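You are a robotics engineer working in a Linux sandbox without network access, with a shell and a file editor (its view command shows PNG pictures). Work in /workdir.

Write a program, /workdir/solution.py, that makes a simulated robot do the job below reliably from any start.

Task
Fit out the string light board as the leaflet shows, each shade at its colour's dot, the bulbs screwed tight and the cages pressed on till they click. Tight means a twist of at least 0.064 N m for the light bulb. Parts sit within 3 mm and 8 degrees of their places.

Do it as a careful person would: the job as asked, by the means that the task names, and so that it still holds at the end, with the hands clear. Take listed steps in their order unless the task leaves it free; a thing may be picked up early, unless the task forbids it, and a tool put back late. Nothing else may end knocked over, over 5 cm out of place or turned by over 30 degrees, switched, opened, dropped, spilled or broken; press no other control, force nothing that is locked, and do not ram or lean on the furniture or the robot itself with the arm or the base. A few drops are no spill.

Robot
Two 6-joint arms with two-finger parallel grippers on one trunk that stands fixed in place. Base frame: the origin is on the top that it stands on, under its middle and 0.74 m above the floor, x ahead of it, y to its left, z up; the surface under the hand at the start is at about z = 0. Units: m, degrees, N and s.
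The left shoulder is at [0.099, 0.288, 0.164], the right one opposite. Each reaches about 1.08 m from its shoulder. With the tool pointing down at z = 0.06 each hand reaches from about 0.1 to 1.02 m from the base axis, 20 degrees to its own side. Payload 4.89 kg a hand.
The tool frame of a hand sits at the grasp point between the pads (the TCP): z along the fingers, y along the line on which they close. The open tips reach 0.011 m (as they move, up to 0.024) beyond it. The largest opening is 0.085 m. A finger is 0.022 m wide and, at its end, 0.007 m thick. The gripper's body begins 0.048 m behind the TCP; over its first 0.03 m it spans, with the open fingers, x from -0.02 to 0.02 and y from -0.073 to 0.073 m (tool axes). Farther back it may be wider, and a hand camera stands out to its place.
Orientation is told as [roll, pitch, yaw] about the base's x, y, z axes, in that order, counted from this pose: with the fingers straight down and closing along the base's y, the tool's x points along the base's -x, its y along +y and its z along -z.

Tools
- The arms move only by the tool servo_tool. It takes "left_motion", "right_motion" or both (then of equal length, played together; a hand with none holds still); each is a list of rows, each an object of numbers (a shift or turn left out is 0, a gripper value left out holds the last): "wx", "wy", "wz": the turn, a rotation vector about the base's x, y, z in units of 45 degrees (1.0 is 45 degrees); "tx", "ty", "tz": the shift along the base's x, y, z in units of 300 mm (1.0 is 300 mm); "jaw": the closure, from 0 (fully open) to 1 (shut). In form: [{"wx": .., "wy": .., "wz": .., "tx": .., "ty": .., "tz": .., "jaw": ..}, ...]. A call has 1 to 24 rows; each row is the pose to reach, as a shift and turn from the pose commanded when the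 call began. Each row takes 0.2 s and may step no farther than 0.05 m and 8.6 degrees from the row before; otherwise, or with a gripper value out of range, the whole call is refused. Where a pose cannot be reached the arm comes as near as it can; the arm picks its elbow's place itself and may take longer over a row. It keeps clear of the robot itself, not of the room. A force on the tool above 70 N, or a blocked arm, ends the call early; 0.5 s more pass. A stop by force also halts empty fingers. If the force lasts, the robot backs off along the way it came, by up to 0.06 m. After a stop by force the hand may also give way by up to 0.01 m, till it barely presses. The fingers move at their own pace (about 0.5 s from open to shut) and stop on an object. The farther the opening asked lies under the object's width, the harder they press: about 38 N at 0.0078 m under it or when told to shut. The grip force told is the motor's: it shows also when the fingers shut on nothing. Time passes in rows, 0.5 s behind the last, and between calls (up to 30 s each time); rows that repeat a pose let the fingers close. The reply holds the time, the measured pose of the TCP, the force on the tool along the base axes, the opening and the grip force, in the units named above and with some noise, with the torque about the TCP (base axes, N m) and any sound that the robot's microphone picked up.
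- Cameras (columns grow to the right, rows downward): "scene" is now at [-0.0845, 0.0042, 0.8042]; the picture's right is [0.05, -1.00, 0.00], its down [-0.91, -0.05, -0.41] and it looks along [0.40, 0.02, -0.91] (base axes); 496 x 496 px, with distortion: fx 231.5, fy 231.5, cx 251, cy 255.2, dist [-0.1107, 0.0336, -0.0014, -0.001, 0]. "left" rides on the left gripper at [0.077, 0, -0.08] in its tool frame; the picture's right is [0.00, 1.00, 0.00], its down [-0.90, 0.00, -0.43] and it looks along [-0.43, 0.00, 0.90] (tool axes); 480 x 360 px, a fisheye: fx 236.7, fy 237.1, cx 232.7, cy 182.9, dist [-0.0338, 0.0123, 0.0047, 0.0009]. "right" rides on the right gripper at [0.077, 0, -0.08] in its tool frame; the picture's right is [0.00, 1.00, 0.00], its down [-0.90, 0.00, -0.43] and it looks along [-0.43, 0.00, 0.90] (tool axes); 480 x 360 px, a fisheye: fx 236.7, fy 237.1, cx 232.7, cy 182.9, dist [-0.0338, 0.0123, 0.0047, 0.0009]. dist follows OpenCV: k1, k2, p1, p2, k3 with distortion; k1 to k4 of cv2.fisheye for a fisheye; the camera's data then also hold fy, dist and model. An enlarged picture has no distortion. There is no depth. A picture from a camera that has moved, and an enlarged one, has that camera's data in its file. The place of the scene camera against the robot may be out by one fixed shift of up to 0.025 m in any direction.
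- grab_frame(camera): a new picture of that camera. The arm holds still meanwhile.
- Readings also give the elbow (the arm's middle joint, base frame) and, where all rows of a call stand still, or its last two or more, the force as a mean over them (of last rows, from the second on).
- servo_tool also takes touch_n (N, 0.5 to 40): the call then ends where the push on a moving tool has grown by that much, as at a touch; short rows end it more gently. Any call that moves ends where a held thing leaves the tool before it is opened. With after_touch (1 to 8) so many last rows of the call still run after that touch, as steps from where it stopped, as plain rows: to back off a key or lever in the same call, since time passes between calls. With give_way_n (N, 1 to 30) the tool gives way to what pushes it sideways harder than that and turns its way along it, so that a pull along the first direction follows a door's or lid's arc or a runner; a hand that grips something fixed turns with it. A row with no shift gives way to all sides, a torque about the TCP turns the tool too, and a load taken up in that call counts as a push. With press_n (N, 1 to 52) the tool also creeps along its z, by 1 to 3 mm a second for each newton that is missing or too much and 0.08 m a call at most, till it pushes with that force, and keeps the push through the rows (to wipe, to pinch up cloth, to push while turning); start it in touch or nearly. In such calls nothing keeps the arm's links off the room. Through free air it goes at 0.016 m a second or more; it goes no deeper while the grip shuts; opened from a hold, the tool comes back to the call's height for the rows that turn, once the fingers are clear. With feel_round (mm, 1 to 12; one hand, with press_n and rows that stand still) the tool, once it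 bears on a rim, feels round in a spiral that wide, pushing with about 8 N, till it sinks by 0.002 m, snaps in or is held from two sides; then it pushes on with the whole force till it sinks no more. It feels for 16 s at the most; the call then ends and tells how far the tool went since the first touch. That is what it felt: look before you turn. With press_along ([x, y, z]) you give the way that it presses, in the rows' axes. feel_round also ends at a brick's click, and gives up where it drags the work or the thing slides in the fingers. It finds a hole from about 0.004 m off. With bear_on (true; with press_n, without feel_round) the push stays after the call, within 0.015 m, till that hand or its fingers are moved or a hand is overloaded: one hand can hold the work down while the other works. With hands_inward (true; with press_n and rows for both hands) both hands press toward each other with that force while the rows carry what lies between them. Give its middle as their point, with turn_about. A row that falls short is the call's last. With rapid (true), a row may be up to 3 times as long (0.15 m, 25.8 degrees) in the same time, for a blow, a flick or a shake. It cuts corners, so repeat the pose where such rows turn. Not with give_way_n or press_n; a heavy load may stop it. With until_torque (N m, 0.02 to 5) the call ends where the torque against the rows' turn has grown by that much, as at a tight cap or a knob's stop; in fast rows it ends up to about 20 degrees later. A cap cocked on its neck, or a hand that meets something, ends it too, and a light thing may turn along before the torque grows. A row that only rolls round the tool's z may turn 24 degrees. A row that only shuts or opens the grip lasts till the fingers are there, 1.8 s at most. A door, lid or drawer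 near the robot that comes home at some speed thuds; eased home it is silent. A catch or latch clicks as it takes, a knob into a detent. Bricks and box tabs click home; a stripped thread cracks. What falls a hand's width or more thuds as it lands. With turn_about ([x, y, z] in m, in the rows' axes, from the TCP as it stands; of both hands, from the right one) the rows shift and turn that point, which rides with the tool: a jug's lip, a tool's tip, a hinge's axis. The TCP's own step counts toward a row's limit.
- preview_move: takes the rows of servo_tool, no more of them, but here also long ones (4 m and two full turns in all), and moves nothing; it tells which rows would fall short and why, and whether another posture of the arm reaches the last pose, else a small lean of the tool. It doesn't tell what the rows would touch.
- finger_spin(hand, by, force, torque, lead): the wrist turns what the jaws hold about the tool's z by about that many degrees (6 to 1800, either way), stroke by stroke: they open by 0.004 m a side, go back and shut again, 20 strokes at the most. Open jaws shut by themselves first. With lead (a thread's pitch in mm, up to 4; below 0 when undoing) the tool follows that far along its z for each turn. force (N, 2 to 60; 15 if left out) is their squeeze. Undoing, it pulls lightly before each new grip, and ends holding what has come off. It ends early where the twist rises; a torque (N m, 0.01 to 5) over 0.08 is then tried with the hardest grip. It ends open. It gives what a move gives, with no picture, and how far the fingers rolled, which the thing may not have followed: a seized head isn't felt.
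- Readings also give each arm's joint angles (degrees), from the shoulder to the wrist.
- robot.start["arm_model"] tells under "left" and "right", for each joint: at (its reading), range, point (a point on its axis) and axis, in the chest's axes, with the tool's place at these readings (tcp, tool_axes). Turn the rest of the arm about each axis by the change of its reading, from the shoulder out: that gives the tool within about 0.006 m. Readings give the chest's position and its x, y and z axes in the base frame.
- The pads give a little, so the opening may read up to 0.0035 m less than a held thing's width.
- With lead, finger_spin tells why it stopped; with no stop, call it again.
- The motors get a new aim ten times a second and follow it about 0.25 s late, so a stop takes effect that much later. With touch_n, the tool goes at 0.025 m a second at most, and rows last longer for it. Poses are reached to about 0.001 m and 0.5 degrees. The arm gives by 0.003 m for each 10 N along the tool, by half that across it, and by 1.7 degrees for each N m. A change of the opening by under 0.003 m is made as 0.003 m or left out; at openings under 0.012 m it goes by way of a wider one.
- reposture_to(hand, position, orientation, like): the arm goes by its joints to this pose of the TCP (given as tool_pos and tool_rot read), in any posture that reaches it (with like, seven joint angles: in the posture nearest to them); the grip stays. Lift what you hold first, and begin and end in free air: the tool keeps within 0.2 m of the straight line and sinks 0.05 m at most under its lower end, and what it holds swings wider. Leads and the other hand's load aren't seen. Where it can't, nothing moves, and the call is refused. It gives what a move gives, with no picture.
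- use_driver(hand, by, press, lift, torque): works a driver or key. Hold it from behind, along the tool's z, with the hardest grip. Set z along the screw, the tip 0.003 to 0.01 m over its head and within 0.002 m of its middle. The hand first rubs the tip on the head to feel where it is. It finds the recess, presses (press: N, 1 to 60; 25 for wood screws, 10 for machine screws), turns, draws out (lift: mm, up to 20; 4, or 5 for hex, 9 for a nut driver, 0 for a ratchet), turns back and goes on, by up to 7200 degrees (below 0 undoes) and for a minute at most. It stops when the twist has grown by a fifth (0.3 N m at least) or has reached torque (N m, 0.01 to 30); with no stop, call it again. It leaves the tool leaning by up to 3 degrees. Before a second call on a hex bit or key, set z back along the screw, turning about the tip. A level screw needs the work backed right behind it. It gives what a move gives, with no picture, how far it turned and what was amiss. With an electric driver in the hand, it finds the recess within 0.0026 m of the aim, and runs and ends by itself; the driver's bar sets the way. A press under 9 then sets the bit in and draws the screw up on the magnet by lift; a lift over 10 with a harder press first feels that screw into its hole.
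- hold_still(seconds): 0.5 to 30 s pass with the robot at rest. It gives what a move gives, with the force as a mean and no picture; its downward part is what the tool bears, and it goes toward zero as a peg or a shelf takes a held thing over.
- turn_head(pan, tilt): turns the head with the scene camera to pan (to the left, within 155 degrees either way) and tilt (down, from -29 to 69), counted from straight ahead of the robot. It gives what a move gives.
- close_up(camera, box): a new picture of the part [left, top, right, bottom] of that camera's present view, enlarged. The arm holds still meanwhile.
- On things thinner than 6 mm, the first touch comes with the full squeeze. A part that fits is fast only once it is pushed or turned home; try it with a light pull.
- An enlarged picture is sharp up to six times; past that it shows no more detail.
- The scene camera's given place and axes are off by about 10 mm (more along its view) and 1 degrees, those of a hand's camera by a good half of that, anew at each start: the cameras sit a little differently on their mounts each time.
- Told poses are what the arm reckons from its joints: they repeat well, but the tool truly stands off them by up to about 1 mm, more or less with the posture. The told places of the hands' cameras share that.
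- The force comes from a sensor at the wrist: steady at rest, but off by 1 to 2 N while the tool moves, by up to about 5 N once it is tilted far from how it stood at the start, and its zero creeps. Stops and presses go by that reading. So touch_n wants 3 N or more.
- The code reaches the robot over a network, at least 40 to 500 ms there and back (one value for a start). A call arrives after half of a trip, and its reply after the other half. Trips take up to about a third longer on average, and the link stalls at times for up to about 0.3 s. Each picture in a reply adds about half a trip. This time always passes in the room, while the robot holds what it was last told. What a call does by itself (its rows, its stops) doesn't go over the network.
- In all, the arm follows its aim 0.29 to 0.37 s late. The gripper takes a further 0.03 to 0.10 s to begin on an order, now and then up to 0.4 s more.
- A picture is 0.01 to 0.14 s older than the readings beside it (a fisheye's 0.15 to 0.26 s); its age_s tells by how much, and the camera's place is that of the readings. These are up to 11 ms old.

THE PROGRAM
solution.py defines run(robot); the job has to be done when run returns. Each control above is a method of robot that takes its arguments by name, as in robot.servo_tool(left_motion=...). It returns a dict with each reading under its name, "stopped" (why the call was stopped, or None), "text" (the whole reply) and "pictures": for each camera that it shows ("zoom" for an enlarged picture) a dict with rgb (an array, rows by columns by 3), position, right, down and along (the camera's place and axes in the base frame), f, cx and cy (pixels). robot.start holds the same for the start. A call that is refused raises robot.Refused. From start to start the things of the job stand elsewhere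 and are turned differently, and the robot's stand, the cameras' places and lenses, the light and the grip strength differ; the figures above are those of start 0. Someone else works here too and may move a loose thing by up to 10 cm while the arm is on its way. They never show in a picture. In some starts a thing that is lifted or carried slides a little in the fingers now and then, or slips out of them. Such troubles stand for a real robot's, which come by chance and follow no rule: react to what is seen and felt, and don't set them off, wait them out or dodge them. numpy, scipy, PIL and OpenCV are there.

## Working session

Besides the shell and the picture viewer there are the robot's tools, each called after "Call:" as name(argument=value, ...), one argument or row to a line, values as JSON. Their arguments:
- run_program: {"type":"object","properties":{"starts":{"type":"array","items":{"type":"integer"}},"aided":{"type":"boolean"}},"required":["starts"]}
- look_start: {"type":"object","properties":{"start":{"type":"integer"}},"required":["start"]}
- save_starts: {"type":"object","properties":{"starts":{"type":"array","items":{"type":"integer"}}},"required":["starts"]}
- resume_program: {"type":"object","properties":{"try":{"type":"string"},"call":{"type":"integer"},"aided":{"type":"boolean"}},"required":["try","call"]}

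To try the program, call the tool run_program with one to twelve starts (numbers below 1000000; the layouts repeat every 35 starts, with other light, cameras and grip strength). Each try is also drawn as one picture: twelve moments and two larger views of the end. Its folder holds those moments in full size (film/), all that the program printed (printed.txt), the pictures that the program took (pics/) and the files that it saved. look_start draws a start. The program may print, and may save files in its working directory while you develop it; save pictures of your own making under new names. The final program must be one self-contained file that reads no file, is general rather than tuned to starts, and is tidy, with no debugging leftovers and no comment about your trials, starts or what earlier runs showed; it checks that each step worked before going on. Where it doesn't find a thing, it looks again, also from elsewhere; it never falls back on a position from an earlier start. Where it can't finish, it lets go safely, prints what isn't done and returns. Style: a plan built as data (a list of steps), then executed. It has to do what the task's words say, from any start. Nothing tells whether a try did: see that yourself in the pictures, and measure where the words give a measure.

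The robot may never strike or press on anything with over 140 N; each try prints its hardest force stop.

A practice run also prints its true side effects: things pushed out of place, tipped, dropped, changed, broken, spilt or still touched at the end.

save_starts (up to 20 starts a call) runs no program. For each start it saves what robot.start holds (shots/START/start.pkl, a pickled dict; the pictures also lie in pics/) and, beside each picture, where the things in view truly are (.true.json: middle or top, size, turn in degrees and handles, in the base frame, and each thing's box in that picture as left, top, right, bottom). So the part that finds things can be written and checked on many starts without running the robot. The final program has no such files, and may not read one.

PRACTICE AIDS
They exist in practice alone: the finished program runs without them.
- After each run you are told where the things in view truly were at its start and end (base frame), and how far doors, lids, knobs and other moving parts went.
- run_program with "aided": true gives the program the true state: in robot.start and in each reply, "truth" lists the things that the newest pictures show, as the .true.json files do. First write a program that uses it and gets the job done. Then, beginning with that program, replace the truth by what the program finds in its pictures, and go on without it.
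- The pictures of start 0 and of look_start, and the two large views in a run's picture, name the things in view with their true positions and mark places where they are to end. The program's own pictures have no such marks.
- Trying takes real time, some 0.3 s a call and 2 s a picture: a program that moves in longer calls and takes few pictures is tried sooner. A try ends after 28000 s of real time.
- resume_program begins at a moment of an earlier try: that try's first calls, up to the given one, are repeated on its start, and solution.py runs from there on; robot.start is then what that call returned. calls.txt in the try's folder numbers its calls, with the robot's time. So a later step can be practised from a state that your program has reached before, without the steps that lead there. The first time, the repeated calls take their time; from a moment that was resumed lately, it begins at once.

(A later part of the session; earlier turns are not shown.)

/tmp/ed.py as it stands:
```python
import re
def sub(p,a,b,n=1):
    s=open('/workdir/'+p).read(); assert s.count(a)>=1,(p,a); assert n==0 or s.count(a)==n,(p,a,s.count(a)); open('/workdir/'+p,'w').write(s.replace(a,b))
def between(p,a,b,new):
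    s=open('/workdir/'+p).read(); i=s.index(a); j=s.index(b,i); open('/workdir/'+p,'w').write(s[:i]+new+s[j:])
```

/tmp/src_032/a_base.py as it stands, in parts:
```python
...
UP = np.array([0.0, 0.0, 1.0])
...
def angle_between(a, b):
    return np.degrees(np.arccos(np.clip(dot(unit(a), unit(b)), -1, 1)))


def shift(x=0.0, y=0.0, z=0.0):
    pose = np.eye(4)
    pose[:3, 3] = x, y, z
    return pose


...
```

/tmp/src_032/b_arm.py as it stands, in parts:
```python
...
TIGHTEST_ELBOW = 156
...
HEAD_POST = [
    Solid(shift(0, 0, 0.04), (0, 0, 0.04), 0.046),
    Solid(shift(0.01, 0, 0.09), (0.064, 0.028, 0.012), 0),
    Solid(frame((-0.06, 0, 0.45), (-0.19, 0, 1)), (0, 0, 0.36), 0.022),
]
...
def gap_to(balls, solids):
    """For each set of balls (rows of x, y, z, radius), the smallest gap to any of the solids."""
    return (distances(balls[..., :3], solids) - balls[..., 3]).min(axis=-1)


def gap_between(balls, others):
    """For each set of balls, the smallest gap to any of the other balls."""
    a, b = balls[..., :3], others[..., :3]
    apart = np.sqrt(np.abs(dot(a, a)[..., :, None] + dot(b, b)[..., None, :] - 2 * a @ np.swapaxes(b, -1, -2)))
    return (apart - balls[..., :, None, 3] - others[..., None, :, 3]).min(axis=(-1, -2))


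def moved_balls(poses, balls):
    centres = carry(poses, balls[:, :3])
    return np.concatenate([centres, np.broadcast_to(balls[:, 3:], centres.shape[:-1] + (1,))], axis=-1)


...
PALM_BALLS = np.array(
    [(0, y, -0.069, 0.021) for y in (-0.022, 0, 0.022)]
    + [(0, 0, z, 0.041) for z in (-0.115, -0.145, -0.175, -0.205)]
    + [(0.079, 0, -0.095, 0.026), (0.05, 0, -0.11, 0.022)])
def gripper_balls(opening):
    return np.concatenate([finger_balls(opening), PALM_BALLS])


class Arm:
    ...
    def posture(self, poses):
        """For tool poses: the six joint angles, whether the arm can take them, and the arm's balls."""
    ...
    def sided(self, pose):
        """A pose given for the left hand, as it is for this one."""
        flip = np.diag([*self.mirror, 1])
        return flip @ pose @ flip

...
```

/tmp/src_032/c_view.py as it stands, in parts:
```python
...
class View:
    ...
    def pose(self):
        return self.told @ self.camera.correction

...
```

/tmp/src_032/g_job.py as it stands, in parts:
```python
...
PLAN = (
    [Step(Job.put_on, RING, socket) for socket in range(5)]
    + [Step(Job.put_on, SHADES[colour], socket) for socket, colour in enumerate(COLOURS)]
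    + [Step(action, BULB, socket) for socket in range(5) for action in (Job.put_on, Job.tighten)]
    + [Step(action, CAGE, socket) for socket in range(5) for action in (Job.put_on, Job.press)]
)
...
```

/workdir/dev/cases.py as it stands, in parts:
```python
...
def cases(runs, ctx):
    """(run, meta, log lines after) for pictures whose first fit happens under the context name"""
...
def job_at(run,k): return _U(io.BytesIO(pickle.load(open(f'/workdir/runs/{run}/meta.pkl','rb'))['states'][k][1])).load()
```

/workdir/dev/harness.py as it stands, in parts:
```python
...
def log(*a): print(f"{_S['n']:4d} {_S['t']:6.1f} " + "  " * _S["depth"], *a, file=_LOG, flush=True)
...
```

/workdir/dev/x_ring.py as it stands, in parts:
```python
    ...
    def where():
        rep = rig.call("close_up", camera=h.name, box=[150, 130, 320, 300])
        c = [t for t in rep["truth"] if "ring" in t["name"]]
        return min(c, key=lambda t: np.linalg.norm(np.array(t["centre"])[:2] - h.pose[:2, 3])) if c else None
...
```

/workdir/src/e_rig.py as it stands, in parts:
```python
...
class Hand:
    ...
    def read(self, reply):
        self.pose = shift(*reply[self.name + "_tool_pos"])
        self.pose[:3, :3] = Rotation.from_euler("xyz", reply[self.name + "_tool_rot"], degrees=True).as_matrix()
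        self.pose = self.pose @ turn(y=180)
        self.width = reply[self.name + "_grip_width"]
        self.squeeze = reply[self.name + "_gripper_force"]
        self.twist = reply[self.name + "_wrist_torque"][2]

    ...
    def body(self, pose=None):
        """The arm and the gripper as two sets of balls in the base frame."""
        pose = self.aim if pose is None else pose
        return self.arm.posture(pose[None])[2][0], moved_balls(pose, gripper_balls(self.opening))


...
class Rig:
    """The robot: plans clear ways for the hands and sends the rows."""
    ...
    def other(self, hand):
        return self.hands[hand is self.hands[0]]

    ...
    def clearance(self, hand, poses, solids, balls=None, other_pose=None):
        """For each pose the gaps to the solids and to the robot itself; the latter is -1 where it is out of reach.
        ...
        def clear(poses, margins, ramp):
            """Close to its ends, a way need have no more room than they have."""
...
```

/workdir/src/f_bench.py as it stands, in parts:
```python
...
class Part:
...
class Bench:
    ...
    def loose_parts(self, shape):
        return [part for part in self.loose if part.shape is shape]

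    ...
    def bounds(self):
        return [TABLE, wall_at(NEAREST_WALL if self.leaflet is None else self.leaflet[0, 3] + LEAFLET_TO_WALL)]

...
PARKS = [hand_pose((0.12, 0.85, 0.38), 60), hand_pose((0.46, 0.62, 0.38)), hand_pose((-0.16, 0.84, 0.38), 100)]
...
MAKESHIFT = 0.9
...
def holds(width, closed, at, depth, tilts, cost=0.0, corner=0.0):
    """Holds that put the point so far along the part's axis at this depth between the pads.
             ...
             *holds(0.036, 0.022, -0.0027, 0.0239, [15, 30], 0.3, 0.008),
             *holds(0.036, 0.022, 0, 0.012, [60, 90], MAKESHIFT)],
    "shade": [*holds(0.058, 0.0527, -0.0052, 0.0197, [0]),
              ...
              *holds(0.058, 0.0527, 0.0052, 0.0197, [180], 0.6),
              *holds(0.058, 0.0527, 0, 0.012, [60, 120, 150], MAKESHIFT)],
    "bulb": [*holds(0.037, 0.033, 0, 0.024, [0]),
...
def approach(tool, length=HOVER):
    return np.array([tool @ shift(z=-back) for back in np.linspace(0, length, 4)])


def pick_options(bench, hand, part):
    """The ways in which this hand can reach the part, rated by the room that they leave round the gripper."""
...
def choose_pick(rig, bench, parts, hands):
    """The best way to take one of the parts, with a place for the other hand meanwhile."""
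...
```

Call:
run_program(
  starts=[76,105,106,108,109,110,111,115,117,119,120,124],
  aided=true,
)

```text
start 76: the program ran to its end; ended at 1590 s after 790 calls; force stops 0; side effects: none; picture: runs/034_start76/film.png
truly, at the start (base frame, m): light board middle [0.37, 0.03, 0.031], turned -90.0 degrees; sealing ring middle [0.144, 0.12, 0.004], turned 145.0 degrees; red shade middle [0.241, -0.289, 0.009], turned 27.0 degrees; sealing ring middle [0.253, 0.069, 0.004], turned 103.0 degrees; yellow shade middle [0.148, 0.213, 0.009], turned 153.0 degrees; sealing ring middle [0.164, -0.001, 0.004], turned -88.0 degrees; green shade middle [0.228, 0.328, 0.009], turned -86.0 degrees; sealing ring middle [0.229, -0.032, 0.004], turned -43.0 degrees; blue shade middle [0.262, -0.146, 0.009], turned 140.0 degrees; sealing ring middle [0.141, -0.131, 0.004], turned 32.0 degrees; pink shade middle [0.223, 0.454, 0.009], turned 150.0 degrees; light bulb middle [0.454, 0.2, 0.019], turned -114.0 degrees; bulb cage middle [0.372, 0.33, 0.025], turned -93.0 degrees; light bulb middle [0.427, 0.077, 0.028], turned 100.0 degrees; bulb cage middle [0.358, 0.471, 0.025], turned -118.0 degrees; light bulb middle [0.482, 0.019, 0.044], turned -91.0 degrees
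truly, at the end (base frame, m): light board middle [0.375, 0.03, 0.031], turned -90.0 degrees; sealing ring middle [0.375, 0.044, 0.049], turned 139.0 degrees; red shade middle [0.376, 0.2, 0.062], turned 26.0 degrees; sealing ring middle [0.376, 0.2, 0.049], turned -88.0 degrees; yellow shade middle [0.375, 0.123, 0.062], turned -117.0 degrees; sealing ring middle [0.375, -0.112, 0.049], turned -135.0 degrees; green shade middle [0.375, 0.044, 0.062], turned -106.0 degrees; sealing ring middle [0.375, 0.122, 0.049], turned -48.0 degrees; blue shade middle [0.375, -0.033, 0.062], turned 140.0 degrees; pink shade middle [0.373, -0.112, 0.062], turned 121.0 degrees; light bulb middle [0.374, -0.034, 0.08], turned -14.0 degrees; bulb cage middle [0.375, 0.123, 0.095], turned -85.0 degrees; light bulb middle [0.374, -0.112, 0.08], turned 105.0 degrees; bulb cage middle [0.373, -0.112, 0.095], turned 1.0 degrees; light bulb middle [0.376, 0.2, 0.08], turned -20.0 degrees; bulb cage middle [0.375, -0.033, 0.095], turned -1.0 degrees
put_on: the bulb had to be moved to where it can be taken well
put_on: the bulb had to be moved to where it can be taken well
The board is fitted out.
calls 790 t 1590 pics 113 cpu 91

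start 105: the program ran to its end; ended at 1483 s after 756 calls; force stops 0; side effects: none; picture: runs/034_start105/film.png
truly, at the start (base frame, m): light board middle [0.338, 0.057, 0.031], turned -91.0 degrees; sealing ring middle [0.199, 0.174, 0.004], turned -112.0 degrees; red shade middle [0.198, -0.208, 0.009], turned -7.0 degrees; sealing ring middle [0.103, 0.125, 0.004], turned 17.0 degrees; yellow shade middle [0.142, 0.256, 0.009], turned 106.0 degrees; sealing ring middle [0.233, 0.102, 0.004], turned -74.0 degrees; green shade middle [0.203, 0.369, 0.009], turned 36.0 degrees; sealing ring middle [0.103, 0.061, 0.004], turned -142.0 degrees; blue shade middle [0.218, -0.053, 0.009], turned 46.0 degrees; sealing ring middle [0.14, -0.003, 0.004], turned -78.0 degrees; pink shade middle [0.292, 0.47, 0.009], turned -51.0 degrees; light bulb middle [0.441, 0.149, 0.044], turned -92.0 degrees; bulb cage middle [0.315, 0.335, 0.038], turned -90.0 degrees; light bulb middle [0.439, 0.091, 0.044], turned -92.0 degrees; bulb cage middle [0.457, 0.383, 0.025], turned 37.0 degrees; light bulb middle [0.437, 0.033, 0.044], turned -92.0 degrees
truly, at the end (base frame, m): light board middle [0.34, 0.062, 0.031], turned -91.0 degrees; sealing ring middle [0.34, 0.075, 0.049], turned -112.0 degrees; red shade middle [0.343, 0.231, 0.062], turned -69.0 degrees; sealing ring middle [0.342, 0.153, 0.049], turned 74.0 degrees; yellow shade middle [0.342, 0.153, 0.062], turned 115.0 degrees; sealing ring middle [0.344, 0.231, 0.049], turned 97.0 degrees; green shade middle [0.341, 0.075, 0.062], turned -94.0 degrees; sealing ring middle [0.337, -0.081, 0.049], turned -28.0 degrees; blue shade middle [0.339, -0.003, 0.062], turned 44.0 degrees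; sealing ring middle [0.338, -0.003, 0.049], turned 64.0 degrees; pink shade middle [0.337, -0.08, 0.062], turned -92.0 degrees; light bulb middle [0.342, 0.154, 0.08], turned -22.0 degrees; bulb cage middle [0.343, 0.231, 0.095], turned -80.0 degrees; light bulb middle [0.34, 0.076, 0.08], turned -87.0 degrees; bulb cage middle [0.342, 0.153, 0.095], turned 60.0 degrees; light bulb middle [0.344, 0.232, 0.08], turned -157.0 degrees
The board is fitted out.
calls 756 t 1483 pics 112 cpu 89

start 106: the program ran to its end; ended at 1463 s after 649 calls; force stops 0; side effects: none; picture: runs/034_start106/film.png
truly, at the start (base frame, m): light board middle [0.375, -0.157, 0.031], turned -89.0 degrees; sealing ring middle [0.271, -0.066, 0.004], turned -95.0 degrees; red shade middle [0.143, -0.534, 0.009], turned 86.0 degrees; sealing ring middle [0.162, -0.082, 0.004], turned 128.0 degrees; yellow shade middle [0.266, 0.043, 0.009], turned -117.0 degrees; sealing ring middle [0.173, -0.166, 0.004], turned -174.0 degrees; green shade middle [0.223, 0.162, 0.009], turned -87.0 degrees; sealing ring middle [0.242, -0.175, 0.004], turned -169.0 degrees; blue shade middle [0.265, -0.427, 0.009], turned -69.0 degrees; sealing ring middle [0.284, -0.265, 0.004], turned -96.0 degrees; pink shade middle [0.292, 0.293, 0.009], turned -5.0 degrees; light bulb middle [0.491, -0.052, 0.044], turned -89.0 degrees; bulb cage middle [0.342, 0.151, 0.025], turned 140.0 degrees; light bulb middle [0.492, -0.11, 0.044], turned -89.0 degrees; bulb cage middle [0.461, 0.165, 0.025], turned -46.0 degrees; light bulb middle [0.492, -0.168, 0.044], turned -89.0 degrees
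truly, at the end (base frame, m): light board middle [0.369, -0.157, 0.031], turned -89.0 degrees; sealing ring middle [0.365, 0.013, 0.049], turned 68.0 degrees; red shade middle [0.143, -0.534, 0.009], turned 86.0 degrees; sealing ring middle [0.37, -0.222, 0.049], turned 138.0 degrees; yellow shade middle [0.366, -0.064, 0.062], turned -165.0 degrees; sealing ring middle [0.366, -0.065, 0.049], turned -179.0 degrees; green shade middle [0.368, -0.143, 0.062], turned -87.0 degrees; sealing ring middle [0.368, -0.143, 0.049], turned -171.0 degrees; blue shade middle [0.369, -0.221, 0.062], turned -16.0 degrees; sealing ring middle [0.372, -0.299, 0.049], turned -134.0 degrees; pink shade middle [0.372, -0.299, 0.062], turned 16.0 degrees; light bulb middle [0.368, -0.143, 0.08], turned -161.0 degrees; bulb cage middle [0.368, -0.143, 0.095], turned 6.0 degrees; light bulb middle [0.372, -0.299, 0.08], turned -94.0 degrees; bulb cage middle [0.372, -0.299, 0.095], turned -31.0 degrees; light bulb middle [0.37, -0.221, 0.08], turned -163.0 degrees
put_on: the fingers didn't find the ring
put_on: the ring is not where it was seen
put_on: no way to take a shade
put_on: no way to take a shade
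put_on: no way to take a shade
put_on: no way to take a shade
put_on: no way to take a shade
put_on: no way to take a shade
put_on: no way to take a shade
put_on: no way to take a shade
Not done: put_on the shade at the red dot
Not done: put_on the bulb at the red dot
Not done: tighten the bulb at the red dot
Not done: put_on the cage at the red dot
Not done: press the cage at the red dot
calls 649 t 1463 pics 114 cpu 104

start 108: the program ran to its end; ended at 1547 s after 749 calls; force stops 0; side effects: none; picture: runs/034_start108/film.png
truly, at the start (base frame, m): light board middle [0.37, -0.12, 0.031], turned -90.0 degrees; sealing ring middle [0.185, -0.032, 0.004], turned -70.0 degrees; red shade middle [0.198, -0.502, 0.009], turned 47.0 degrees; sealing ring middle [0.282, 0.014, 0.004], turned 34.0 degrees; yellow shade middle [0.1, 0.035, 0.009], turned -104.0 degrees; sealing ring middle [0.208, -0.141, 0.004], turned -84.0 degrees; green shade middle [0.26, 0.181, 0.009], turned -79.0 degrees; sealing ring middle [0.127, -0.14, 0.004], turned -153.0 degrees; sealing ring middle [0.285, -0.303, 0.004], turned -63.0 degrees; pink shade middle [0.236, 0.301, 0.009], turned 134.0 degrees; light bulb middle [0.458, -0.074, 0.044], turned -84.0 degrees; bulb cage middle [0.373, 0.177, 0.025], turned -124.0 degrees; light bulb middle [0.464, -0.132, 0.044], turned -84.0 degrees; bulb cage middle [0.497, 0.291, 0.025], turned -11.0 degrees; light bulb middle [0.47, -0.189, 0.044], turned -84.0 degrees; bulb cage middle [0.458, 0.095, 0.025], turned 167.0 degrees
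truly, at the end (base frame, m): light board middle [0.378, -0.12, 0.031], turned -90.0 degrees; sealing ring middle [0.378, -0.027, 0.049], turned -90.0 degrees; red shade middle [0.379, 0.051, 0.062], turned 86.0 degrees; sealing ring middle [0.378, 0.05, 0.049], turned -155.0 degrees; yellow shade middle [0.379, -0.028, 0.062], turned -105.0 degrees; sealing ring middle [0.378, -0.106, 0.049], turned -91.0 degrees; green shade middle [0.378, -0.106, 0.062], turned -78.0 degrees; sealing ring middle [0.378, -0.183, 0.049], turned -156.0 degrees; blue shade middle [0.378, -0.184, 0.062], turned 163.0 degrees; sealing ring middle [0.378, -0.262, 0.049], turned -76.0 degrees; pink shade middle [0.379, -0.262, 0.062], turned -127.0 degrees; light bulb middle [0.378, -0.106, 0.08], turned -13.0 degrees; bulb cage middle [0.379, -0.028, 0.095], turned 1.0 degrees; light bulb middle [0.378, -0.184, 0.08], turned -80.0 degrees; bulb cage middle [0.379, -0.262, 0.095], turned 151.0 degrees; light bulb middle [0.378, -0.028, 0.08], turned -22.0 degrees
put_on: the part is not in the fingers as it was taken
The board is fitted out.
calls 749 t 1547 pics 115 cpu 90

start 109: the program ran to its end; ended at 1647 s after 798 calls; force stops 0; side effects: none; picture: runs/034_start109/film.png
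truly, at the start (base frame, m): light board middle [0.357, -0.029, 0.031], turned -91.0 degrees; sealing ring middle [0.099, 0.047, 0.004], turned -99.0 degrees; red shade middle [0.188, -0.369, 0.009], turned 14.0 degrees; sealing ring middle [0.17, 0.075, 0.004], turned -164.0 degrees; yellow shade middle [0.207, 0.198, 0.009], turned -153.0 degrees; sealing ring middle [0.272, 0.089, 0.004], turned -106.0 degrees; green shade middle [0.207, 0.325, 0.009], turned 169.0 degrees; sealing ring middle [0.259, 0.007, 0.004], turned 170.0 degrees; blue shade middle [0.228, -0.234, 0.009], turned 171.0 degrees; sealing ring middle [0.258, -0.054, 0.004], turned -167.0 degrees; pink shade middle [0.385, 0.401, 0.009], turned -35.0 degrees; light bulb middle [0.475, 0.152, 0.044], turned -88.0 degrees; bulb cage middle [0.325, 0.279, 0.025], turned 132.0 degrees; light bulb middle [0.477, 0.094, 0.044], turned -88.0 degrees; bulb cage middle [0.548, 0.361, 0.025], turned 133.0 degrees; light bulb middle [0.479, 0.036, 0.044], turned -88.0 degrees
truly, at the end (base frame, m): light board middle [0.357, -0.028, 0.031], turned -92.0 degrees; sealing ring middle [0.354, -0.17, 0.049], turned 19.0 degrees; red shade middle [0.362, 0.142, 0.062], turned 31.0 degrees; sealing ring middle [0.36, 0.064, 0.049], turned -163.0 degrees; yellow shade middle [0.359, 0.064, 0.062], turned -154.0 degrees; sealing ring middle [0.362, 0.141, 0.049], turned 70.0 degrees; green shade middle [0.357, -0.014, 0.062], turned 149.0 degrees; sealing ring middle [0.358, -0.015, 0.049], turned 106.0 degrees; blue shade middle [0.355, -0.092, 0.062], turned 69.0 degrees; sealing ring middle [0.356, -0.093, 0.049], turned -174.0 degrees; pink shade middle [0.353, -0.171, 0.062], turned -37.0 degrees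; light bulb middle [0.356, -0.092, 0.08], turned -88.0 degrees; bulb cage middle [0.353, -0.171, 0.095], turned 176.0 degrees; light bulb middle [0.358, -0.014, 0.08], turned -159.0 degrees; bulb cage middle [0.355, -0.092, 0.095], turned -31.0 degrees; light bulb middle [0.362, 0.142, 0.08], turned -12.0 degrees
put_on: the fingers didn't find the shade
put_on: the shade is not where it was seen
The board is fitted out.
calls 798 t 1646 pics 127 cpu 110

start 110: the program ran to its end; ended at 1597 s after 728 calls; force stops 0; side effects: none; picture: runs/034_start110/film.png
truly, at the start (base frame, m): light board middle [0.384, -0.1, 0.031], turned -88.0 degrees; sealing ring middle [0.189, 0.097, 0.004], turned 120.0 degrees; red shade middle [0.296, -0.454, 0.009], turned -126.0 degrees; sealing ring middle [0.115, -0.099, 0.004], turned -109.0 degrees; yellow shade middle [0.273, 0.064, 0.009], turned -50.0 degrees; sealing ring middle [0.288, -0.041, 0.004], turned -7.0 degrees; green shade middle [0.177, 0.26, 0.009], turned 174.0 degrees; sealing ring middle [0.29, -0.14, 0.004], turned 99.0 degrees; blue shade middle [0.145, -0.246, 0.009], turned 44.0 degrees; sealing ring middle [0.178, -0.129, 0.004], turned -83.0 degrees; pink shade middle [0.32, 0.363, 0.009], turned 43.0 degrees; light bulb middle [0.482, 0.099, 0.044], turned -91.0 degrees; bulb cage middle [0.373, 0.239, 0.025], turned -24.0 degrees; light bulb middle [0.481, 0.041, 0.044], turned -91.0 degrees; bulb cage middle [0.444, 0.361, 0.038], turned -108.0 degrees; light bulb middle [0.48, -0.017, 0.044], turned -91.0 degrees
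truly, at the end (base frame, m): light board middle [0.385, -0.099, 0.031], turned -88.0 degrees; sealing ring middle [0.379, 0.07, 0.049], turned -69.0 degrees; red shade middle [0.379, 0.071, 0.062], turned -6.0 degrees; sealing ring middle [0.387, -0.164, 0.049], turned -110.0 degrees; yellow shade middle [0.381, -0.008, 0.062], turned -49.0 degrees; sealing ring middle [0.382, -0.008, 0.049], turned 11.0 degrees; green shade middle [0.384, -0.086, 0.062], turned -55.0 degrees; sealing ring middle [0.384, -0.086, 0.049], turned 90.0 degrees; blue shade middle [0.386, -0.163, 0.062], turned -84.0 degrees; sealing ring middle [0.389, -0.242, 0.049], turned -90.0 degrees; pink shade middle [0.389, -0.241, 0.062], turned 143.0 degrees; light bulb middle [0.389, -0.241, 0.08], turned -92.0 degrees; bulb cage middle [0.384, -0.086, 0.095], turned 151.0 degrees; light bulb middle [0.387, -0.163, 0.08], turned -20.0 degrees; bulb cage middle [0.379, 0.071, 0.095], turned 154.0 degrees; light bulb middle [0.382, -0.007, 0.08], turned -158.0 degrees
put_on: the right arm can't make way
The board is fitted out.
calls 728 t 1596 pics 108 cpu 87

start 111: the program ran to its end; ended at 1708 s after 819 calls; force stops 0; side effects: none; picture: runs/034_start111/film.png
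truly, at the start (base frame, m): light board middle [0.37, 0.03, 0.031], turned -90.0 degrees; sealing ring middle [0.144, 0.12, 0.004], turned 145.0 degrees; red shade middle [0.241, -0.289, 0.009], turned 27.0 degrees; sealing ring middle [0.253, 0.069, 0.004], turned 103.0 degrees; yellow shade middle [0.148, 0.213, 0.009], turned 153.0 degrees; sealing ring middle [0.164, -0.001, 0.004], turned -88.0 degrees; green shade middle [0.228, 0.328, 0.009], turned -86.0 degrees; sealing ring middle [0.229, -0.032, 0.004], turned -43.0 degrees; blue shade middle [0.262, -0.146, 0.009], turned 140.0 degrees; sealing ring middle [0.141, -0.131, 0.004], turned 32.0 degrees; pink shade middle [0.223, 0.454, 0.009], turned 150.0 degrees; light bulb middle [0.454, 0.2, 0.019], turned -114.0 degrees; bulb cage middle [0.372, 0.33, 0.025], turned -93.0 degrees; light bulb middle [0.427, 0.077, 0.028], turned 100.0 degrees; bulb cage middle [0.358, 0.471, 0.025], turned -118.0 degrees; light bulb middle [0.482, 0.019, 0.044], turned -91.0 degrees
truly, at the end (base frame, m): light board middle [0.373, 0.031, 0.031], turned -90.0 degrees; sealing ring middle [0.373, -0.033, 0.049], turned 157.0 degrees; red shade middle [0.372, 0.2, 0.062], turned -34.0 degrees; sealing ring middle [0.372, 0.045, 0.049], turned 113.0 degrees; yellow shade middle [0.372, 0.123, 0.062], turned -118.0 degrees; sealing ring middle [0.373, 0.2, 0.049], turned 88.0 degrees; green shade middle [0.372, 0.044, 0.062], turned -105.0 degrees; sealing ring middle [0.372, 0.122, 0.049], turned -46.0 degrees; blue shade middle [0.372, -0.032, 0.062], turned 139.0 degrees; sealing ring middle [0.372, -0.111, 0.049], turned 21.0 degrees; pink shade middle [0.372, -0.111, 0.062], turned 120.0 degrees; light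 bulb middle [0.373, -0.033, 0.08], turned 61.0 degrees; bulb cage middle [0.372, 0.123, 0.095], turned 149.0 degrees; light bulb middle [0.373, -0.111, 0.08], turned 108.0 degrees; bulb cage middle [0.372, -0.032, 0.095], turned -2.0 degrees; light bulb middle [0.372, 0.201, 0.08], turned -14.0 degrees
put_on: the fingers didn't find the ring
put_on: the ring is not where it was seen
put_on: the bulb had to be moved to where it can be taken well
put_on: the bulb had to be moved to where it can be taken well
The board is fitted out.
calls 819 t 1708 pics 128 cpu 112

start 115: the program ran to its end; ended at 1521 s after 744 calls; force stops 0; side effects: none; picture: runs/034_start115/film.png
truly, at the start (base frame, m): light board middle [0.328, -0.015, 0.031], turned -91.0 degrees; sealing ring middle [0.196, 0.132, 0.004], turned 175.0 degrees; red shade middle [0.215, -0.387, 0.009], turned 10.0 degrees; sealing ring middle [0.168, 0.032, 0.004], turned -63.0 degrees; yellow shade middle [0.101, 0.129, 0.009], turned 135.0 degrees; sealing ring middle [0.234, -0.025, 0.004], turned -77.0 degrees; sealing ring middle [0.136, -0.066, 0.004], turned 110.0 degrees; blue shade middle [0.167, -0.163, 0.009], turned 95.0 degrees; sealing ring middle [0.241, -0.127, 0.004], turned -91.0 degrees; pink shade middle [0.246, 0.365, 0.009], turned -1.0 degrees; light bulb middle [0.434, 0.093, 0.044], turned -89.0 degrees; bulb cage middle [0.302, 0.28, 0.025], turned -176.0 degrees; light bulb middle [0.435, 0.035, 0.044], turned -89.0 degrees; bulb cage middle [0.369, 0.449, 0.025], turned 3.0 degrees; light bulb middle [0.436, -0.023, 0.044], turned -89.0 degrees; bulb cage middle [0.5, 0.265, 0.025], turned 158.0 degrees
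truly, at the end (base frame, m): light board middle [0.338, -0.01, 0.031], turned -91.0 degrees; sealing ring middle [0.34, 0.083, 0.049], turned 179.0 degrees; red shade middle [0.342, 0.161, 0.062], turned 140.0 degrees; sealing ring middle [0.343, 0.16, 0.049], turned 112.0 degrees; yellow shade middle [0.341, 0.082, 0.062], turned 134.0 degrees; sealing ring middle [0.339, 0.003, 0.049], turned -85.0 degrees; green shade middle [0.338, 0.004, 0.062], turned 19.0 degrees; sealing ring middle [0.337, -0.073, 0.049], turned 92.0 degrees; blue shade middle [0.337, -0.073, 0.062], turned 34.0 degrees; sealing ring middle [0.336, -0.152, 0.049], turned -91.0 degrees; pink shade middle [0.335, -0.152, 0.062], turned -74.0 degrees; light bulb middle [0.335, -0.152, 0.08], turned -88.0 degrees; bulb cage middle [0.341, 0.082, 0.095], turned 0.0 degrees; light bulb middle [0.337, -0.074, 0.08], turned -21.0 degrees; bulb cage middle [0.337, -0.073, 0.095], turned 178.0 degrees; light bulb middle [0.341, 0.082, 0.08], turned -160.0 degrees
The board is fitted out.
calls 744 t 1520 pics 110 cpu 87

start 117: the program ran to its end; ended at 1521 s after 782 calls; force stops 0; side effects: none; picture: runs/034_start117/film.png
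truly, at the start (base frame, m): light board middle [0.37, -0.07, 0.031], turned -90.0 degrees; sealing ring middle [0.25, 0.049, 0.004], turned -165.0 degrees; red shade middle [0.239, -0.366, 0.009], turned 54.0 degrees; sealing ring middle [0.249, -0.062, 0.004], turned 159.0 degrees; yellow shade middle [0.205, 0.154, 0.009], turned -85.0 degrees; sealing ring middle [0.149, -0.025, 0.004], turned 57.0 degrees; green shade middle [0.154, 0.234, 0.009], turned 99.0 degrees; sealing ring middle [0.272, -0.139, 0.004], turned 143.0 degrees; blue shade middle [0.254, -0.279, 0.009], turned -90.0 degrees; sealing ring middle [0.165, -0.195, 0.004], turned 96.0 degrees; pink shade middle [0.223, 0.321, 0.009], turned -156.0 degrees; light bulb middle [0.461, 0.11, 0.019], turned -114.0 degrees; bulb cage middle [0.483, 0.263, 0.025], turned -30.0 degrees; light bulb middle [0.48, -0.012, 0.044], turned -90.0 degrees; bulb cage middle [0.362, 0.303, 0.025], turned -27.0 degrees; light bulb middle [0.48, -0.07, 0.044], turned -90.0 degrees
truly, at the end (base frame, m): light board middle [0.367, -0.073, 0.031], turned -90.0 degrees; sealing ring middle [0.367, 0.098, 0.049], turned 2.0 degrees; red shade middle [0.367, 0.097, 0.062], turned 155.0 degrees; sealing ring middle [0.367, 0.019, 0.049], turned 158.0 degrees; yellow shade middle [0.367, 0.019, 0.062], turned -84.0 degrees; sealing ring middle [0.368, -0.058, 0.049], turned 20.0 degrees; green shade middle [0.367, -0.059, 0.062], turned -133.0 degrees; sealing ring middle [0.368, -0.216, 0.049], turned 140.0 degrees; blue shade middle [0.368, -0.137, 0.062], turned -149.0 degrees; sealing ring middle [0.367, -0.137, 0.049], turned 90.0 degrees; pink shade middle [0.368, -0.215, 0.062], turned -55.0 degrees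; light bulb middle [0.368, -0.215, 0.08], turned -42.0 degrees; bulb cage middle [0.368, -0.137, 0.095], turned 150.0 degrees; light bulb middle [0.367, 0.019, 0.08], turned -19.0 degrees; bulb cage middle [0.368, -0.215, 0.095], turned 28.0 degrees; light bulb middle [0.367, -0.059, 0.08], turned -82.0 degrees
put_on: the fingers didn't find the ring
put_on: the ring is not where it was seen
put_on: the bulb had to be moved to where it can be taken well
The board is fitted out.
calls 782 t 1521 pics 127 cpu 112

start 119: the program ran to its end; ended at 1556 s after 766 calls; force stops 0; side effects: none; picture: runs/034_start119/film.png
truly, at the start (base frame, m): light board middle [0.32, -0.12, 0.031], turned -90.0 degrees; sealing ring middle [0.22, -0.014, 0.004], turned 140.0 degrees; red shade middle [0.314, -0.566, 0.009], turned -80.0 degrees; sealing ring middle [0.07, -0.142, 0.004], turned -61.0 degrees; yellow shade middle [0.198, 0.079, 0.009], turned 5.0 degrees; sealing ring middle [0.137, -0.17, 0.004], turned -91.0 degrees; green shade middle [0.171, 0.179, 0.009], turned -78.0 degrees; sealing ring middle [0.203, -0.102, 0.004], turned -118.0 degrees; blue shade middle [0.197, -0.321, 0.009], turned -80.0 degrees; sealing ring middle [0.078, -0.224, 0.004], turned 147.0 degrees; pink shade middle [0.068, 0.253, 0.009], turned 47.0 degrees; light bulb middle [0.43, 0.016, 0.044], turned -96.0 degrees; bulb cage middle [0.285, 0.178, 0.025], turned -8.0 degrees; light bulb middle [0.424, -0.042, 0.044], turned -96.0 degrees; bulb cage middle [0.425, 0.298, 0.025], turned -138.0 degrees; light bulb middle [0.418, -0.1, 0.044], turned -96.0 degrees
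truly, at the end (base frame, m): light board middle [0.321, -0.121, 0.031], turned -89.0 degrees; sealing ring middle [0.319, 0.05, 0.049], turned -47.0 degrees; red shade middle [0.318, 0.048, 0.062], turned -79.0 degrees; sealing ring middle [0.321, -0.108, 0.049], turned -73.0 degrees; yellow shade middle [0.32, -0.03, 0.062], turned 6.0 degrees; sealing ring middle [0.322, -0.185, 0.049], turned -86.0 degrees; green shade middle [0.321, -0.108, 0.062], turned -77.0 degrees; sealing ring middle [0.319, -0.029, 0.049], turned -120.0 degrees; blue shade middle [0.321, -0.186, 0.062], turned 103.0 degrees; sealing ring middle [0.322, -0.264, 0.049], turned 150.0 degrees; pink shade middle [0.322, -0.264, 0.062], turned -82.0 degrees; light bulb middle [0.321, -0.185, 0.08], turned -85.0 degrees; bulb cage middle [0.322, -0.264, 0.095], turned 30.0 degrees; light bulb middle [0.321, -0.107, 0.08], turned -167.0 degrees; bulb cage middle [0.321, -0.186, 0.095], turned 9.0 degrees; light bulb middle [0.32, -0.029, 0.08], turned -151.0 degrees
The board is fitted out.
calls 766 t 1556 pics 114 cpu 86

start 120: the program ran to its end; ended at 1507 s after 770 calls; force stops 0; side effects: none; picture: runs/034_start120/film.png
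truly, at the start (base frame, m): light board middle [0.37, 0.03, 0.031], turned -90.0 degrees; sealing ring middle [0.271, 0.156, 0.004], turned -21.0 degrees; red shade middle [0.126, -0.263, 0.009], turned 157.0 degrees; sealing ring middle [0.258, 0.069, 0.004], turned 116.0 degrees; yellow shade middle [0.277, 0.24, 0.009], turned -87.0 degrees; sealing ring middle [0.181, 0.156, 0.004], turned 88.0 degrees; green shade middle [0.247, 0.35, 0.009], turned -23.0 degrees; sealing ring middle [0.198, -0.028, 0.004], turned -141.0 degrees; blue shade middle [0.223, -0.193, 0.009], turned -104.0 degrees; sealing ring middle [0.271, -0.063, 0.004], turned -94.0 degrees; pink shade middle [0.342, 0.392, 0.009], turned -122.0 degrees; light bulb middle [0.487, 0.215, 0.019], turned 122.0 degrees; bulb cage middle [0.438, 0.361, 0.025], turned -17.0 degrees; light bulb middle [0.48, 0.088, 0.044], turned -90.0 degrees; bulb cage middle [0.398, 0.492, 0.025], turned -26.0 degrees; light bulb middle [0.48, 0.03, 0.044], turned -90.0 degrees
truly, at the end (base frame, m): light board middle [0.371, 0.031, 0.031], turned -91.0 degrees; sealing ring middle [0.367, -0.111, 0.049], turned -92.0 degrees; red shade middle [0.373, 0.201, 0.062], turned -135.0 degrees; sealing ring middle [0.371, 0.045, 0.049], turned 135.0 degrees; yellow shade middle [0.372, 0.124, 0.062], turned -57.0 degrees; sealing ring middle [0.369, -0.033, 0.049], turned 88.0 degrees; green shade middle [0.371, 0.045, 0.062], turned -45.0 degrees; sealing ring middle [0.374, 0.201, 0.049], turned 29.0 degrees; blue shade middle [0.37, -0.033, 0.062], turned 155.0 degrees; sealing ring middle [0.373, 0.122, 0.049], turned -91.0 degrees; pink shade middle [0.368, -0.11, 0.062], turned -124.0 degrees; light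 bulb middle [0.368, -0.111, 0.08], turned 13.0 degrees; bulb cage middle [0.372, 0.124, 0.095], turned 148.0 degrees; light bulb middle [0.372, 0.123, 0.08], turned -80.0 degrees; bulb cage middle [0.368, -0.11, 0.095], turned 177.0 degrees; light bulb middle [0.374, 0.201, 0.08], turned -157.0 degrees
put_on: the fingers didn't find the ring
put_on: the ring is not where it was seen
The board is fitted out.
calls 770 t 1507 pics 126 cpu 115

start 124: the program ran to its end; ended at 1347 s after 728 calls; force stops 0; side effects: none; picture: runs/034_start124/film.png
truly, at the start (base frame, m): light board middle [0.37, -0.07, 0.031], turned -90.0 degrees; sealing ring middle [0.256, 0.132, 0.004], turned -86.0 degrees; red shade middle [0.24, -0.345, 0.009], turned -122.0 degrees; sealing ring middle [0.273, 0.022, 0.004], turned 110.0 degrees; yellow shade middle [0.145, 0.127, 0.009], turned -166.0 degrees; sealing ring middle [0.262, -0.09, 0.004], turned 109.0 degrees; green shade middle [0.314, 0.231, 0.009], turned 107.0 degrees; sealing ring middle [0.127, -0.153, 0.004], turned 88.0 degrees; blue shade middle [0.147, -0.245, 0.009], turned -152.0 degrees; sealing ring middle [0.286, -0.233, 0.004], turned -170.0 degrees; pink shade middle [0.212, 0.325, 0.009], turned -114.0 degrees; light bulb middle [0.472, 0.013, 0.044], turned -86.0 degrees; bulb cage middle [0.413, 0.265, 0.038], turned -87.0 degrees; light bulb middle [0.476, -0.045, 0.044], turned -86.0 degrees; bulb cage middle [0.308, 0.337, 0.025], turned -13.0 degrees; light bulb middle [0.48, -0.103, 0.044], turned -86.0 degrees
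truly, at the end (base frame, m): light board middle [0.379, -0.067, 0.031], turned -90.0 degrees; sealing ring middle [0.379, 0.026, 0.049], turned -89.0 degrees; red shade middle [0.379, 0.103, 0.062], turned -105.0 degrees; sealing ring middle [0.38, 0.104, 0.049], turned -87.0 degrees; yellow shade middle [0.379, 0.025, 0.062], turned -166.0 degrees; sealing ring middle [0.379, -0.053, 0.049], turned 112.0 degrees; green shade middle [0.378, -0.053, 0.062], turned 97.0 degrees; sealing ring middle [0.377, -0.131, 0.049], turned 87.0 degrees; blue shade middle [0.379, -0.131, 0.062], turned -154.0 degrees; sealing ring middle [0.377, -0.209, 0.049], turned -179.0 degrees; pink shade middle [0.378, -0.208, 0.062], turned 45.0 degrees; light bulb middle [0.379, 0.025, 0.08], turned -20.0 degrees; bulb cage middle [0.379, 0.103, 0.095], turned -87.0 degrees; light bulb middle [0.379, -0.053, 0.08], turned -26.0 degrees; bulb cage middle [0.379, -0.131, 0.095], turned 178.0 degrees; light bulb middle [0.378, -0.131, 0.08], turned -85.0 degrees
The board is fitted out.
calls 728 t 1347 pics 110 cpu 75
```

```bash
cd /workdir; grep -A3 "=== step 5$" runs/030_start36/log.txt | cut -c1-150; grep -A14 "=== step 5$" runs/030_start36/log.txt | grep -E "\. [LR]|pick" | cut -c1-120;  grep -A12 "=== step 5$" runs/034_start106/log.txt | cut -c1-150; cat > /tmp/t3.py <<'E'
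exec(open('/workdir/dev/lib.py').read()); exec(open('/workdir/dev/cases.py').read())
import time,sys
R=Rig.route; log=[]
def route(self,hand,goal,*a,**k):
    t=time.process_time(); r=R(self,hand,goal,*a,**k); log.append((hand.name,r is not None,goal[:3,3],hand.aim[:3,3],a[-1][:3,3])); return r
Rig.route=route
for run in ('030_start36','034_start106'):
    J=job_at(run,5); b=J.bench; b.__dict__.setdefault('mishaps',[]); log.clear(); part=b.loose_parts(PLAN[5].shape)[0]; print(run,part.pose[:3,2:].T)
    print([(np.round(c.pose[:2,3],2),np.round(c.half[:2],3)) for c in b.clutter if c.pose[1,3]<-0.4])
    opts=sorted((p for h in J.rig.hands for p in pick_options(b,h,part)),key=lambda p:-p.merit); print(len(opts))
    try:
        p=choose_pick(J.rig,b,[part],J.rig.hands); print(p.hand.name,p.hold.cost,p.merit,p.gap,p.tool[:3,2:].T)
    except Setback as e: print(e)
    print(len(log),sum(l[1] for l in log)); [print('  ',l) for l in log[:4]]
E
python3 /tmp/t3.py
```

```text
 173  321.3  === step 5
 173  321.3  put_on red 0
 173  321.3    fetch 
 173  321.3      pick right part(143,-535,8) tilt30 gap41.1 open76 cost0.2 cpu0.3
 173  321.3      pick right part(143,-535,8) tilt30 gap41.1 open76 cost0.2 cpu0.3
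 174  327.6      . R 24r (330.4,-470.9,102.0) (-8,10,-110) w76.3 g0.1 F(0.3,-1.2,0.6) Tz-0.010   
 175  333.3      . R 24r (176.5,-566.9,100.7) (-8,-27,128) w76.3 g0.1 F(0.5,-0.7,1.4) Tz0.000   
 176  335.3      . R 6r (156.6,-567.9,81.4) (-0,-30,112) w76.3 g0.2 F(-0.1,-0.9,1.6) Tz-0.040   
 177  335.3      pick right part(143,-533,9) tilt30 gap39.1 open76 cost0.2 cpu0.1
 178  336.7      . R 1r (156.6,-567.9,81.5) (-0,-30,112) w76.3 g0.0 F(0.0,-1.0,1.4) Tz-0.040   
 179  337.8        . R 1r (156.6,-567.2,80.3) (-0,-30,112) w76.3 g0.2 F(-0.4,-1.3,1.2) Tz-0.070   
 180  341.2        . R 2r (144.7,-536.5,24.9) (-0,-30,112) w76.3 g0.0 F(0.1,-0.8,1.4) Tz-0.020 {'touch_n': 6}  
 181  342.8        . R 3r (144.8,-536.6,24.5) (-0,-30,112) w57.6 g18.5 F(0.2,-0.6,2.9) Tz0.000   
 201  447.2  === step 5
 201  447.2  put_on red 0
 201  447.2    fetch 
 201  447.2      pick right part(140,-534,8) tilt30 gap45.5 open76 cost0.2 cpu0.3
 202  454.7      . L 24r (251.6,507.1,320.3) (0,0,49) w36.8 g0.0 F(0.9,0.9,-0.2) Tz0.010   
 203  457.7      . L 10r (120.5,850.5,379.6) (0,0,60) w36.8 g0.2 F(0.6,0.2,0.5) Tz0.000   
 204  464.5      . R 24r (158.0,-566.3,81.4) (0,-30,120) w76.4 g0.0 F(0.9,-1.7,1.0) Tz-0.040   
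 205  465.8      . R 1r (158.0,-566.3,81.4) (0,-30,120) w76.4 g0.1 F(0.9,-1.8,0.9) Tz-0.040   
 205  465.8      sight_part 
 206  465.8        fit shade sup0.91 at(142.1,-531.8,9.1) tilt0.4 moved(2.1,2.2,0.6) err(-0.9,2.2,0.1) tilt0 yaw86.0
 206  465.8      SETBACK no way to take a shade
 206  465.8  recover 
 207  468.9    . R 6r (170.3,-587.7,124.8) (0,-30,120) w76.4 g0.1 F(1.2,-1.7,0.3) Tz-0.040   
030_start36 [[ 0.      0.      1.    ]
 [ 0.143  -0.535   0.0085]]
[(array([ 0.67, -0.64]), array([0.004, 0.002]))]
90
right 0.2 0.32201364959165885 0.041113048286816625 [[-0.1849  0.4646 -0.866 ]
 [ 0.1444 -0.5385  0.0245]]
2 2
   ('right', True, array([ 0.1504, -0.5705,  0.0808]), array([ 0.3802, -0.2986,  0.1024]), array([0.12, 0.85, 0.38]))
   ('right', True, array([ 0.1564, -0.5687,  0.0808]), array([ 0.3802, -0.2986,  0.1024]), array([0.12, 0.85, 0.38]))
034_start106 [[ 0.      0.      1.    ]
 [ 0.14   -0.534   0.0085]]
[]
82
right 0.2 0.20614350310858184 0.045461921146687914 [[-0.2508  0.4326 -0.866 ]
 [ 0.1419 -0.5372  0.0245]]
1 1
   ('right', True, array([ 0.1582, -0.5654,  0.0808]), array([-0.1592, -0.8398,  0.3794]), array([0.12, 0.85, 0.38]))
```

```bash
cd /workdir && cat > /tmp/t4.py <<'E'
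exec(open('/workdir/dev/lib.py').read()); exec(open('/workdir/dev/cases.py').read())
J=job_at('034_start106',5); b=J.bench; rig=J.rig; part=b.loose_parts(PLAN[5].shape)[0]; part.pose=shift(0.1421,-0.5318,0.0085)
def terms(hand,poses,balls,park):
    joints,able,arm=hand.arm.posture(poses); tool=moved_balls(poses,balls); moving=np.concatenate([arm[:,6:],tool],axis=1); oa,ot=rig.other(hand).body(park)
    return np.array([0.002*(TIGHTEST_ELBOW-joints[:,2]),gap_to(moving,HEAD_POST),gap_between(np.concatenate([arm[:,3:],tool],axis=1),oa)-0.03,gap_between(arm[:,3:],ot)-0.03,
      gap_between(np.concatenate([arm[:,-4:],tool],axis=1),arm[:,:16])-0.022,gap_between(moved_balls(poses,PALM_BALLS[-2:]),arm[:,16:-6]),np.where(able,1,-1)]).min(axis=1),joints[0]
for h in rig.hands:
    res=[]
    for p in pick_options(b,h,part):
        for park in map(rig.other(h).arm.sided,PARKS):
            t,j=terms(h,approach(p.tool),gripper_balls(p.opening),park); res.append((t.min(),t,j,p))
    res.sort(key=lambda r:-r[0]); seen=set()
    for m,t,j,p in res:
        k=(round(angle_between(p.tool[:3,2],-UP)),p.hold.cost)
        if k not in seen: seen.add(k); print(h.name,k,np.round(t*1e3),np.round(j),p.tool[:3,2])
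E
python3 /tmp/t4.py; grep -B12 -A14 "can't make way" runs/034_start110/log.txt | cut -c1-140
```

```text
left (30, 0.2) [ 259.   14.  -39.  164.  275.  159. 1000.] [ 70.  74.  24. 105.  61. -77.] [-0.4259 -0.262  -0.866 ]
right (30, 0.2) [   2.  225.  468.  939.   37.  166. 1000.] [-87. -17. 155. 111. 103. 156.] [-0.2508  0.4326 -0.866 ]
right (15, 0.2) [ -14.  127.  335.  787.   -2.  175. 1000.] [-101.  -44.  163.  106.   98.  149.] [-0.0889  0.2431 -0.9659]
 161  332.6      . R 8r (-160.2,-840.0,379.9) (-0,0,-100) w85.0 g0.1 F(1.5,-0.9,0.3) Tz-0.010   
 162  338.0      . L 22r (294.0,-455.8,87.8) (0,0,-118) w75.7 g0.1 F(-0.1,0.4,-0.2) Tz-0.020   
 162  338.0      sight_part 
 163  338.0        fit shade sup0.96 at(295.9,-454.7,9.0) tilt0.6 moved(1.9,1.3,0.5) err(-0.1,-0.7,0.0) tilt0 yaw-126.0
 163  338.0      pick left part(296,-455,9) tilt0 gap42.4 open76 cost0.0 cpu0.0
 164  339.6      . L 1r (294.1,-455.8,87.9) (0,0,-118) w75.7 g0.1 F(0.0,0.3,-0.2) Tz-0.020   
 164  339.6      close_on 
 165  340.8        . L 1r (295.6,-454.8,88.1) (0,-0,-118) w76.0 g0.0 F(-0.1,0.2,0.0) Tz-0.020   
 166  344.3        . L 2r (295.3,-454.9,23.3) (0,-0,-118) w76.0 g0.1 F(-0.6,0.4,-0.2) Tz-0.010 {'touch_n': 6}  
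 167  346.8        . L 3r (295.5,-455.0,23.6) (-0,-0,-118) w57.7 g16.1 F(-0.6,0.3,0.1) Tz-0.010   
 168  348.4      . L 3r (295.6,-455.2,68.0) (-0,-0,-118) w57.7 g16.3 F(-1.1,0.1,-0.3) Tz-0.020   
 168  348.4    line_up 
 168  348.4      SETBACK the right arm can't make way
 168  348.4  recover 
 169  354.6    . L 6r (295.3,-453.2,117.8) (-0,-0,-118) w57.7 g16.1 F(-0.5,0.3,-0.5) Tz-0.030   
 169  354.6  put_on red 0
 169  354.6    line_up 
 170  362.1      . L 22r (378.8,68.9,93.0) (0,-0,2) w57.7 g15.4 F(-0.5,0.3,-0.4) Tz0.020   
 171  362.1      fit board sup0.94 moved(-0.0,-0.2) -0.07deg
 171  362.1      sight_load 
 171  362.1        fit shade sup0.84 at(377.3,69.0,78.4) tilt0.1 moved(-1.2,0.1,0.5) err(0.3,1.0,0.4) tilt0 yaw-6.0
 171  362.1      grasp (1.5,0.0,14.6) (-0.007,-0.000,-1.000) left corr (-6.7,1.3,-1.2)
 171  362.1      fit board sup0.94 moved(0.0,-0.2) -0.00deg
 171  362.1      home_in (379.9,70.6,85.1)
 172  364.1        . L 2r (379.9,70.4,85.0) (0,-0,2) w57.7 g15.3 F(-0.5,0.3,-0.1) Tz-0.020   
 172  364.1    lower 
 173  365.6      . L 1r (380.3,70.5,75.8) (0,-0,2) w57.3 g15.6 F(0.3,1.0,0.6) Tz-0.010 {'touch_n': 4} stopped in row 1 (left hand): the forc
```

```bash
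cd /workdir && python3 - <<'E'
exec(open('/tmp/ed.py').read())
sub('src/f_bench.py','''             *holds(0.036, 0.022, 0, 0.012, [60, 90], MAKESHIFT)],''','''             *holds(0.036, 0.022, -0.0027, 0.0239, [40, 50], MAKESHIFT, 0.008),
             *holds(0.036, 0.022, 0, 0.012, [90], MAKESHIFT)],''')
sub('src/f_bench.py','''              *holds(0.058, 0.0527, 0, 0.012, [60, 120, 150], MAKESHIFT)],''','''              *holds(0.058, 0.0527, -0.004, 0.0197, [40, 50], MAKESHIFT, 0.008),
              *holds(0.058, 0.0527, 0.004, 0.0197, [130, 150], MAKESHIFT, 0.008)],''')
E
cat > /tmp/t4.py <<'E'
exec(open('/workdir/dev/lib.py').read()); exec(open('/workdir/dev/cases.py').read())
import sys
J=job_at('034_start106',5); b=J.bench; rig=J.rig; shape=BYNAME[sys.argv[1]]; b.loose=[]; b.clutter=[]; b.mishaps=[]
ys=-np.arange(0.14,0.68,0.03); print('    ',' '.join(f'{-y*100:4.0f}' for y in ys))
for x in np.arange(-0.03,0.28,0.03):
    row=[]
    for y in ys:
        if np.hypot(x-0.06,y+0.42)<0.075+shape.radius: row.append('   #'); continue
        part=Part(shape,shift(x,y,shape.half_length)); best={0:-1,1:-1}
        for h in rig.hands:
            O=[p for p in pick_options(b,h,part) if p.gap>0.002]; seen=set(); 
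            O=[p for p in O if p.tool.tobytes() not in seen and not seen.add(p.tool.tobytes())]
            if not O: continue
            W=np.concatenate([approach(p.tool) for p in O]); ms=np.array([p.hold.cost==MAKESHIFT for p in O])
            body=np.max([rig.clearance(h,W,b.bounds(),gripper_balls(O[0].opening),rig.other(h).arm.sided(k))[1].reshape(-1,4).min(axis=1) for k in PARKS],axis=0)
            for k in (0,1):
                if (ms==k).any(): best[k]=max(best[k],body[ms==k].max())
        row.append('   .' if best[0]>0.012 else f'{best[0]*1e3:4.0f}' if best[0]>0.004 else f'{"m%d"%min(99,best[1]*1e3):>4}' if best[1]>0.002 else '   X')
    print(f'{x*100:4.0f}',' '.join(row),flush=True)
E
(python3 /tmp/t4.py red > /tmp/o1 2>&1 & python3 /tmp/t4.py ring > /tmp/o2 2>&1; wait); cat /tmp/o1 /tmp/o2
```

```text
       14   17   20   23   26   29   32   35   38   41   44   47   50   53   56   59   62   65   68
  -3    .    .    .    .    .    .    .  m16    #    #    #    #  m17  m25   10    .    .    .    .
   0    .    .    .    .    .    .    .    #    #    #    #    #    #  m19    6    .    .    .    .
   3    .    .    .    .    .    .  m11    #    #    #    #    #    #  m16  m25   11    .    .    .
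   6    .    .    .    .    .    .    #    #    #    #    #    #    #  m15  m24   11    .    .    .
   9    .    .    .    .    .    .  m11    #    #    #    #    #    #  m16  m25   11    .    .    .
  12    .    .    .    .    .    .   11    #    #    #    #    #    #  m19    6    .    .    .    .
  15    .    .    .    .    .    .    .    8    #    #    #    #  m18  m25   10    .    .    .    .
  18    .    .    .    .    .    .    .    .    .    8  m18  m21  m25    9    .    .    .    .    .
  21    .    .    .    .    .    .    .    .    .    .    .    .    .    .    .    .    .    .    .
  24    .    .    .    .    .    .    .    .    .    .    .    .    .    .    .    .    .    .    .
  27    .    .    .    .    .    .    .    .    .    .    .    .    .    .    .    .    .    .    .
       14   17   20   23   26   29   32   35   38   41   44   47   50   53   56   59   62   65   68
  -3    .    .    .    .    .    .    .    X    X    #    #    X    X    X   11    .    .    .    .
   0    .    .    .    .    .    .    9    #    #    #    #    #    X    X    7    .    .    .    .
   3    .    .    .    .    .    .    X    #    #    #    #    #    #    X    4    .    .    .    .
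   6    .    .    .    .    .    .    X    #    #    #    #    #    #    X    X   12    .    .    .
   9    .    .    .    .    .    .    X    #    #    #    #    #    #    X    4    .    .    .    .
  12    .    .    .    .    .    .    8    #    #    #    #    #    X    X    7    .    .    .    .
  15    .    .    .    .    .    .    .    5    X    #    #    X    X    4   11    .    .    .    .
  18    .    .    .    .    .    .    .    .    .    9    X    X    5   10    .    .    .    .    .
  21    .    .    .    .    .    .    .    .    .    .    .    .    .    .    .    .    .    .    .
  24    .    .    .    .    .    .    .    .    .    .    .    .    .    .    .    .    .    .    .
  27    .    .    .    .    .    .    .    .    .    .    .    .    .    .    .    .    .    .    .
```

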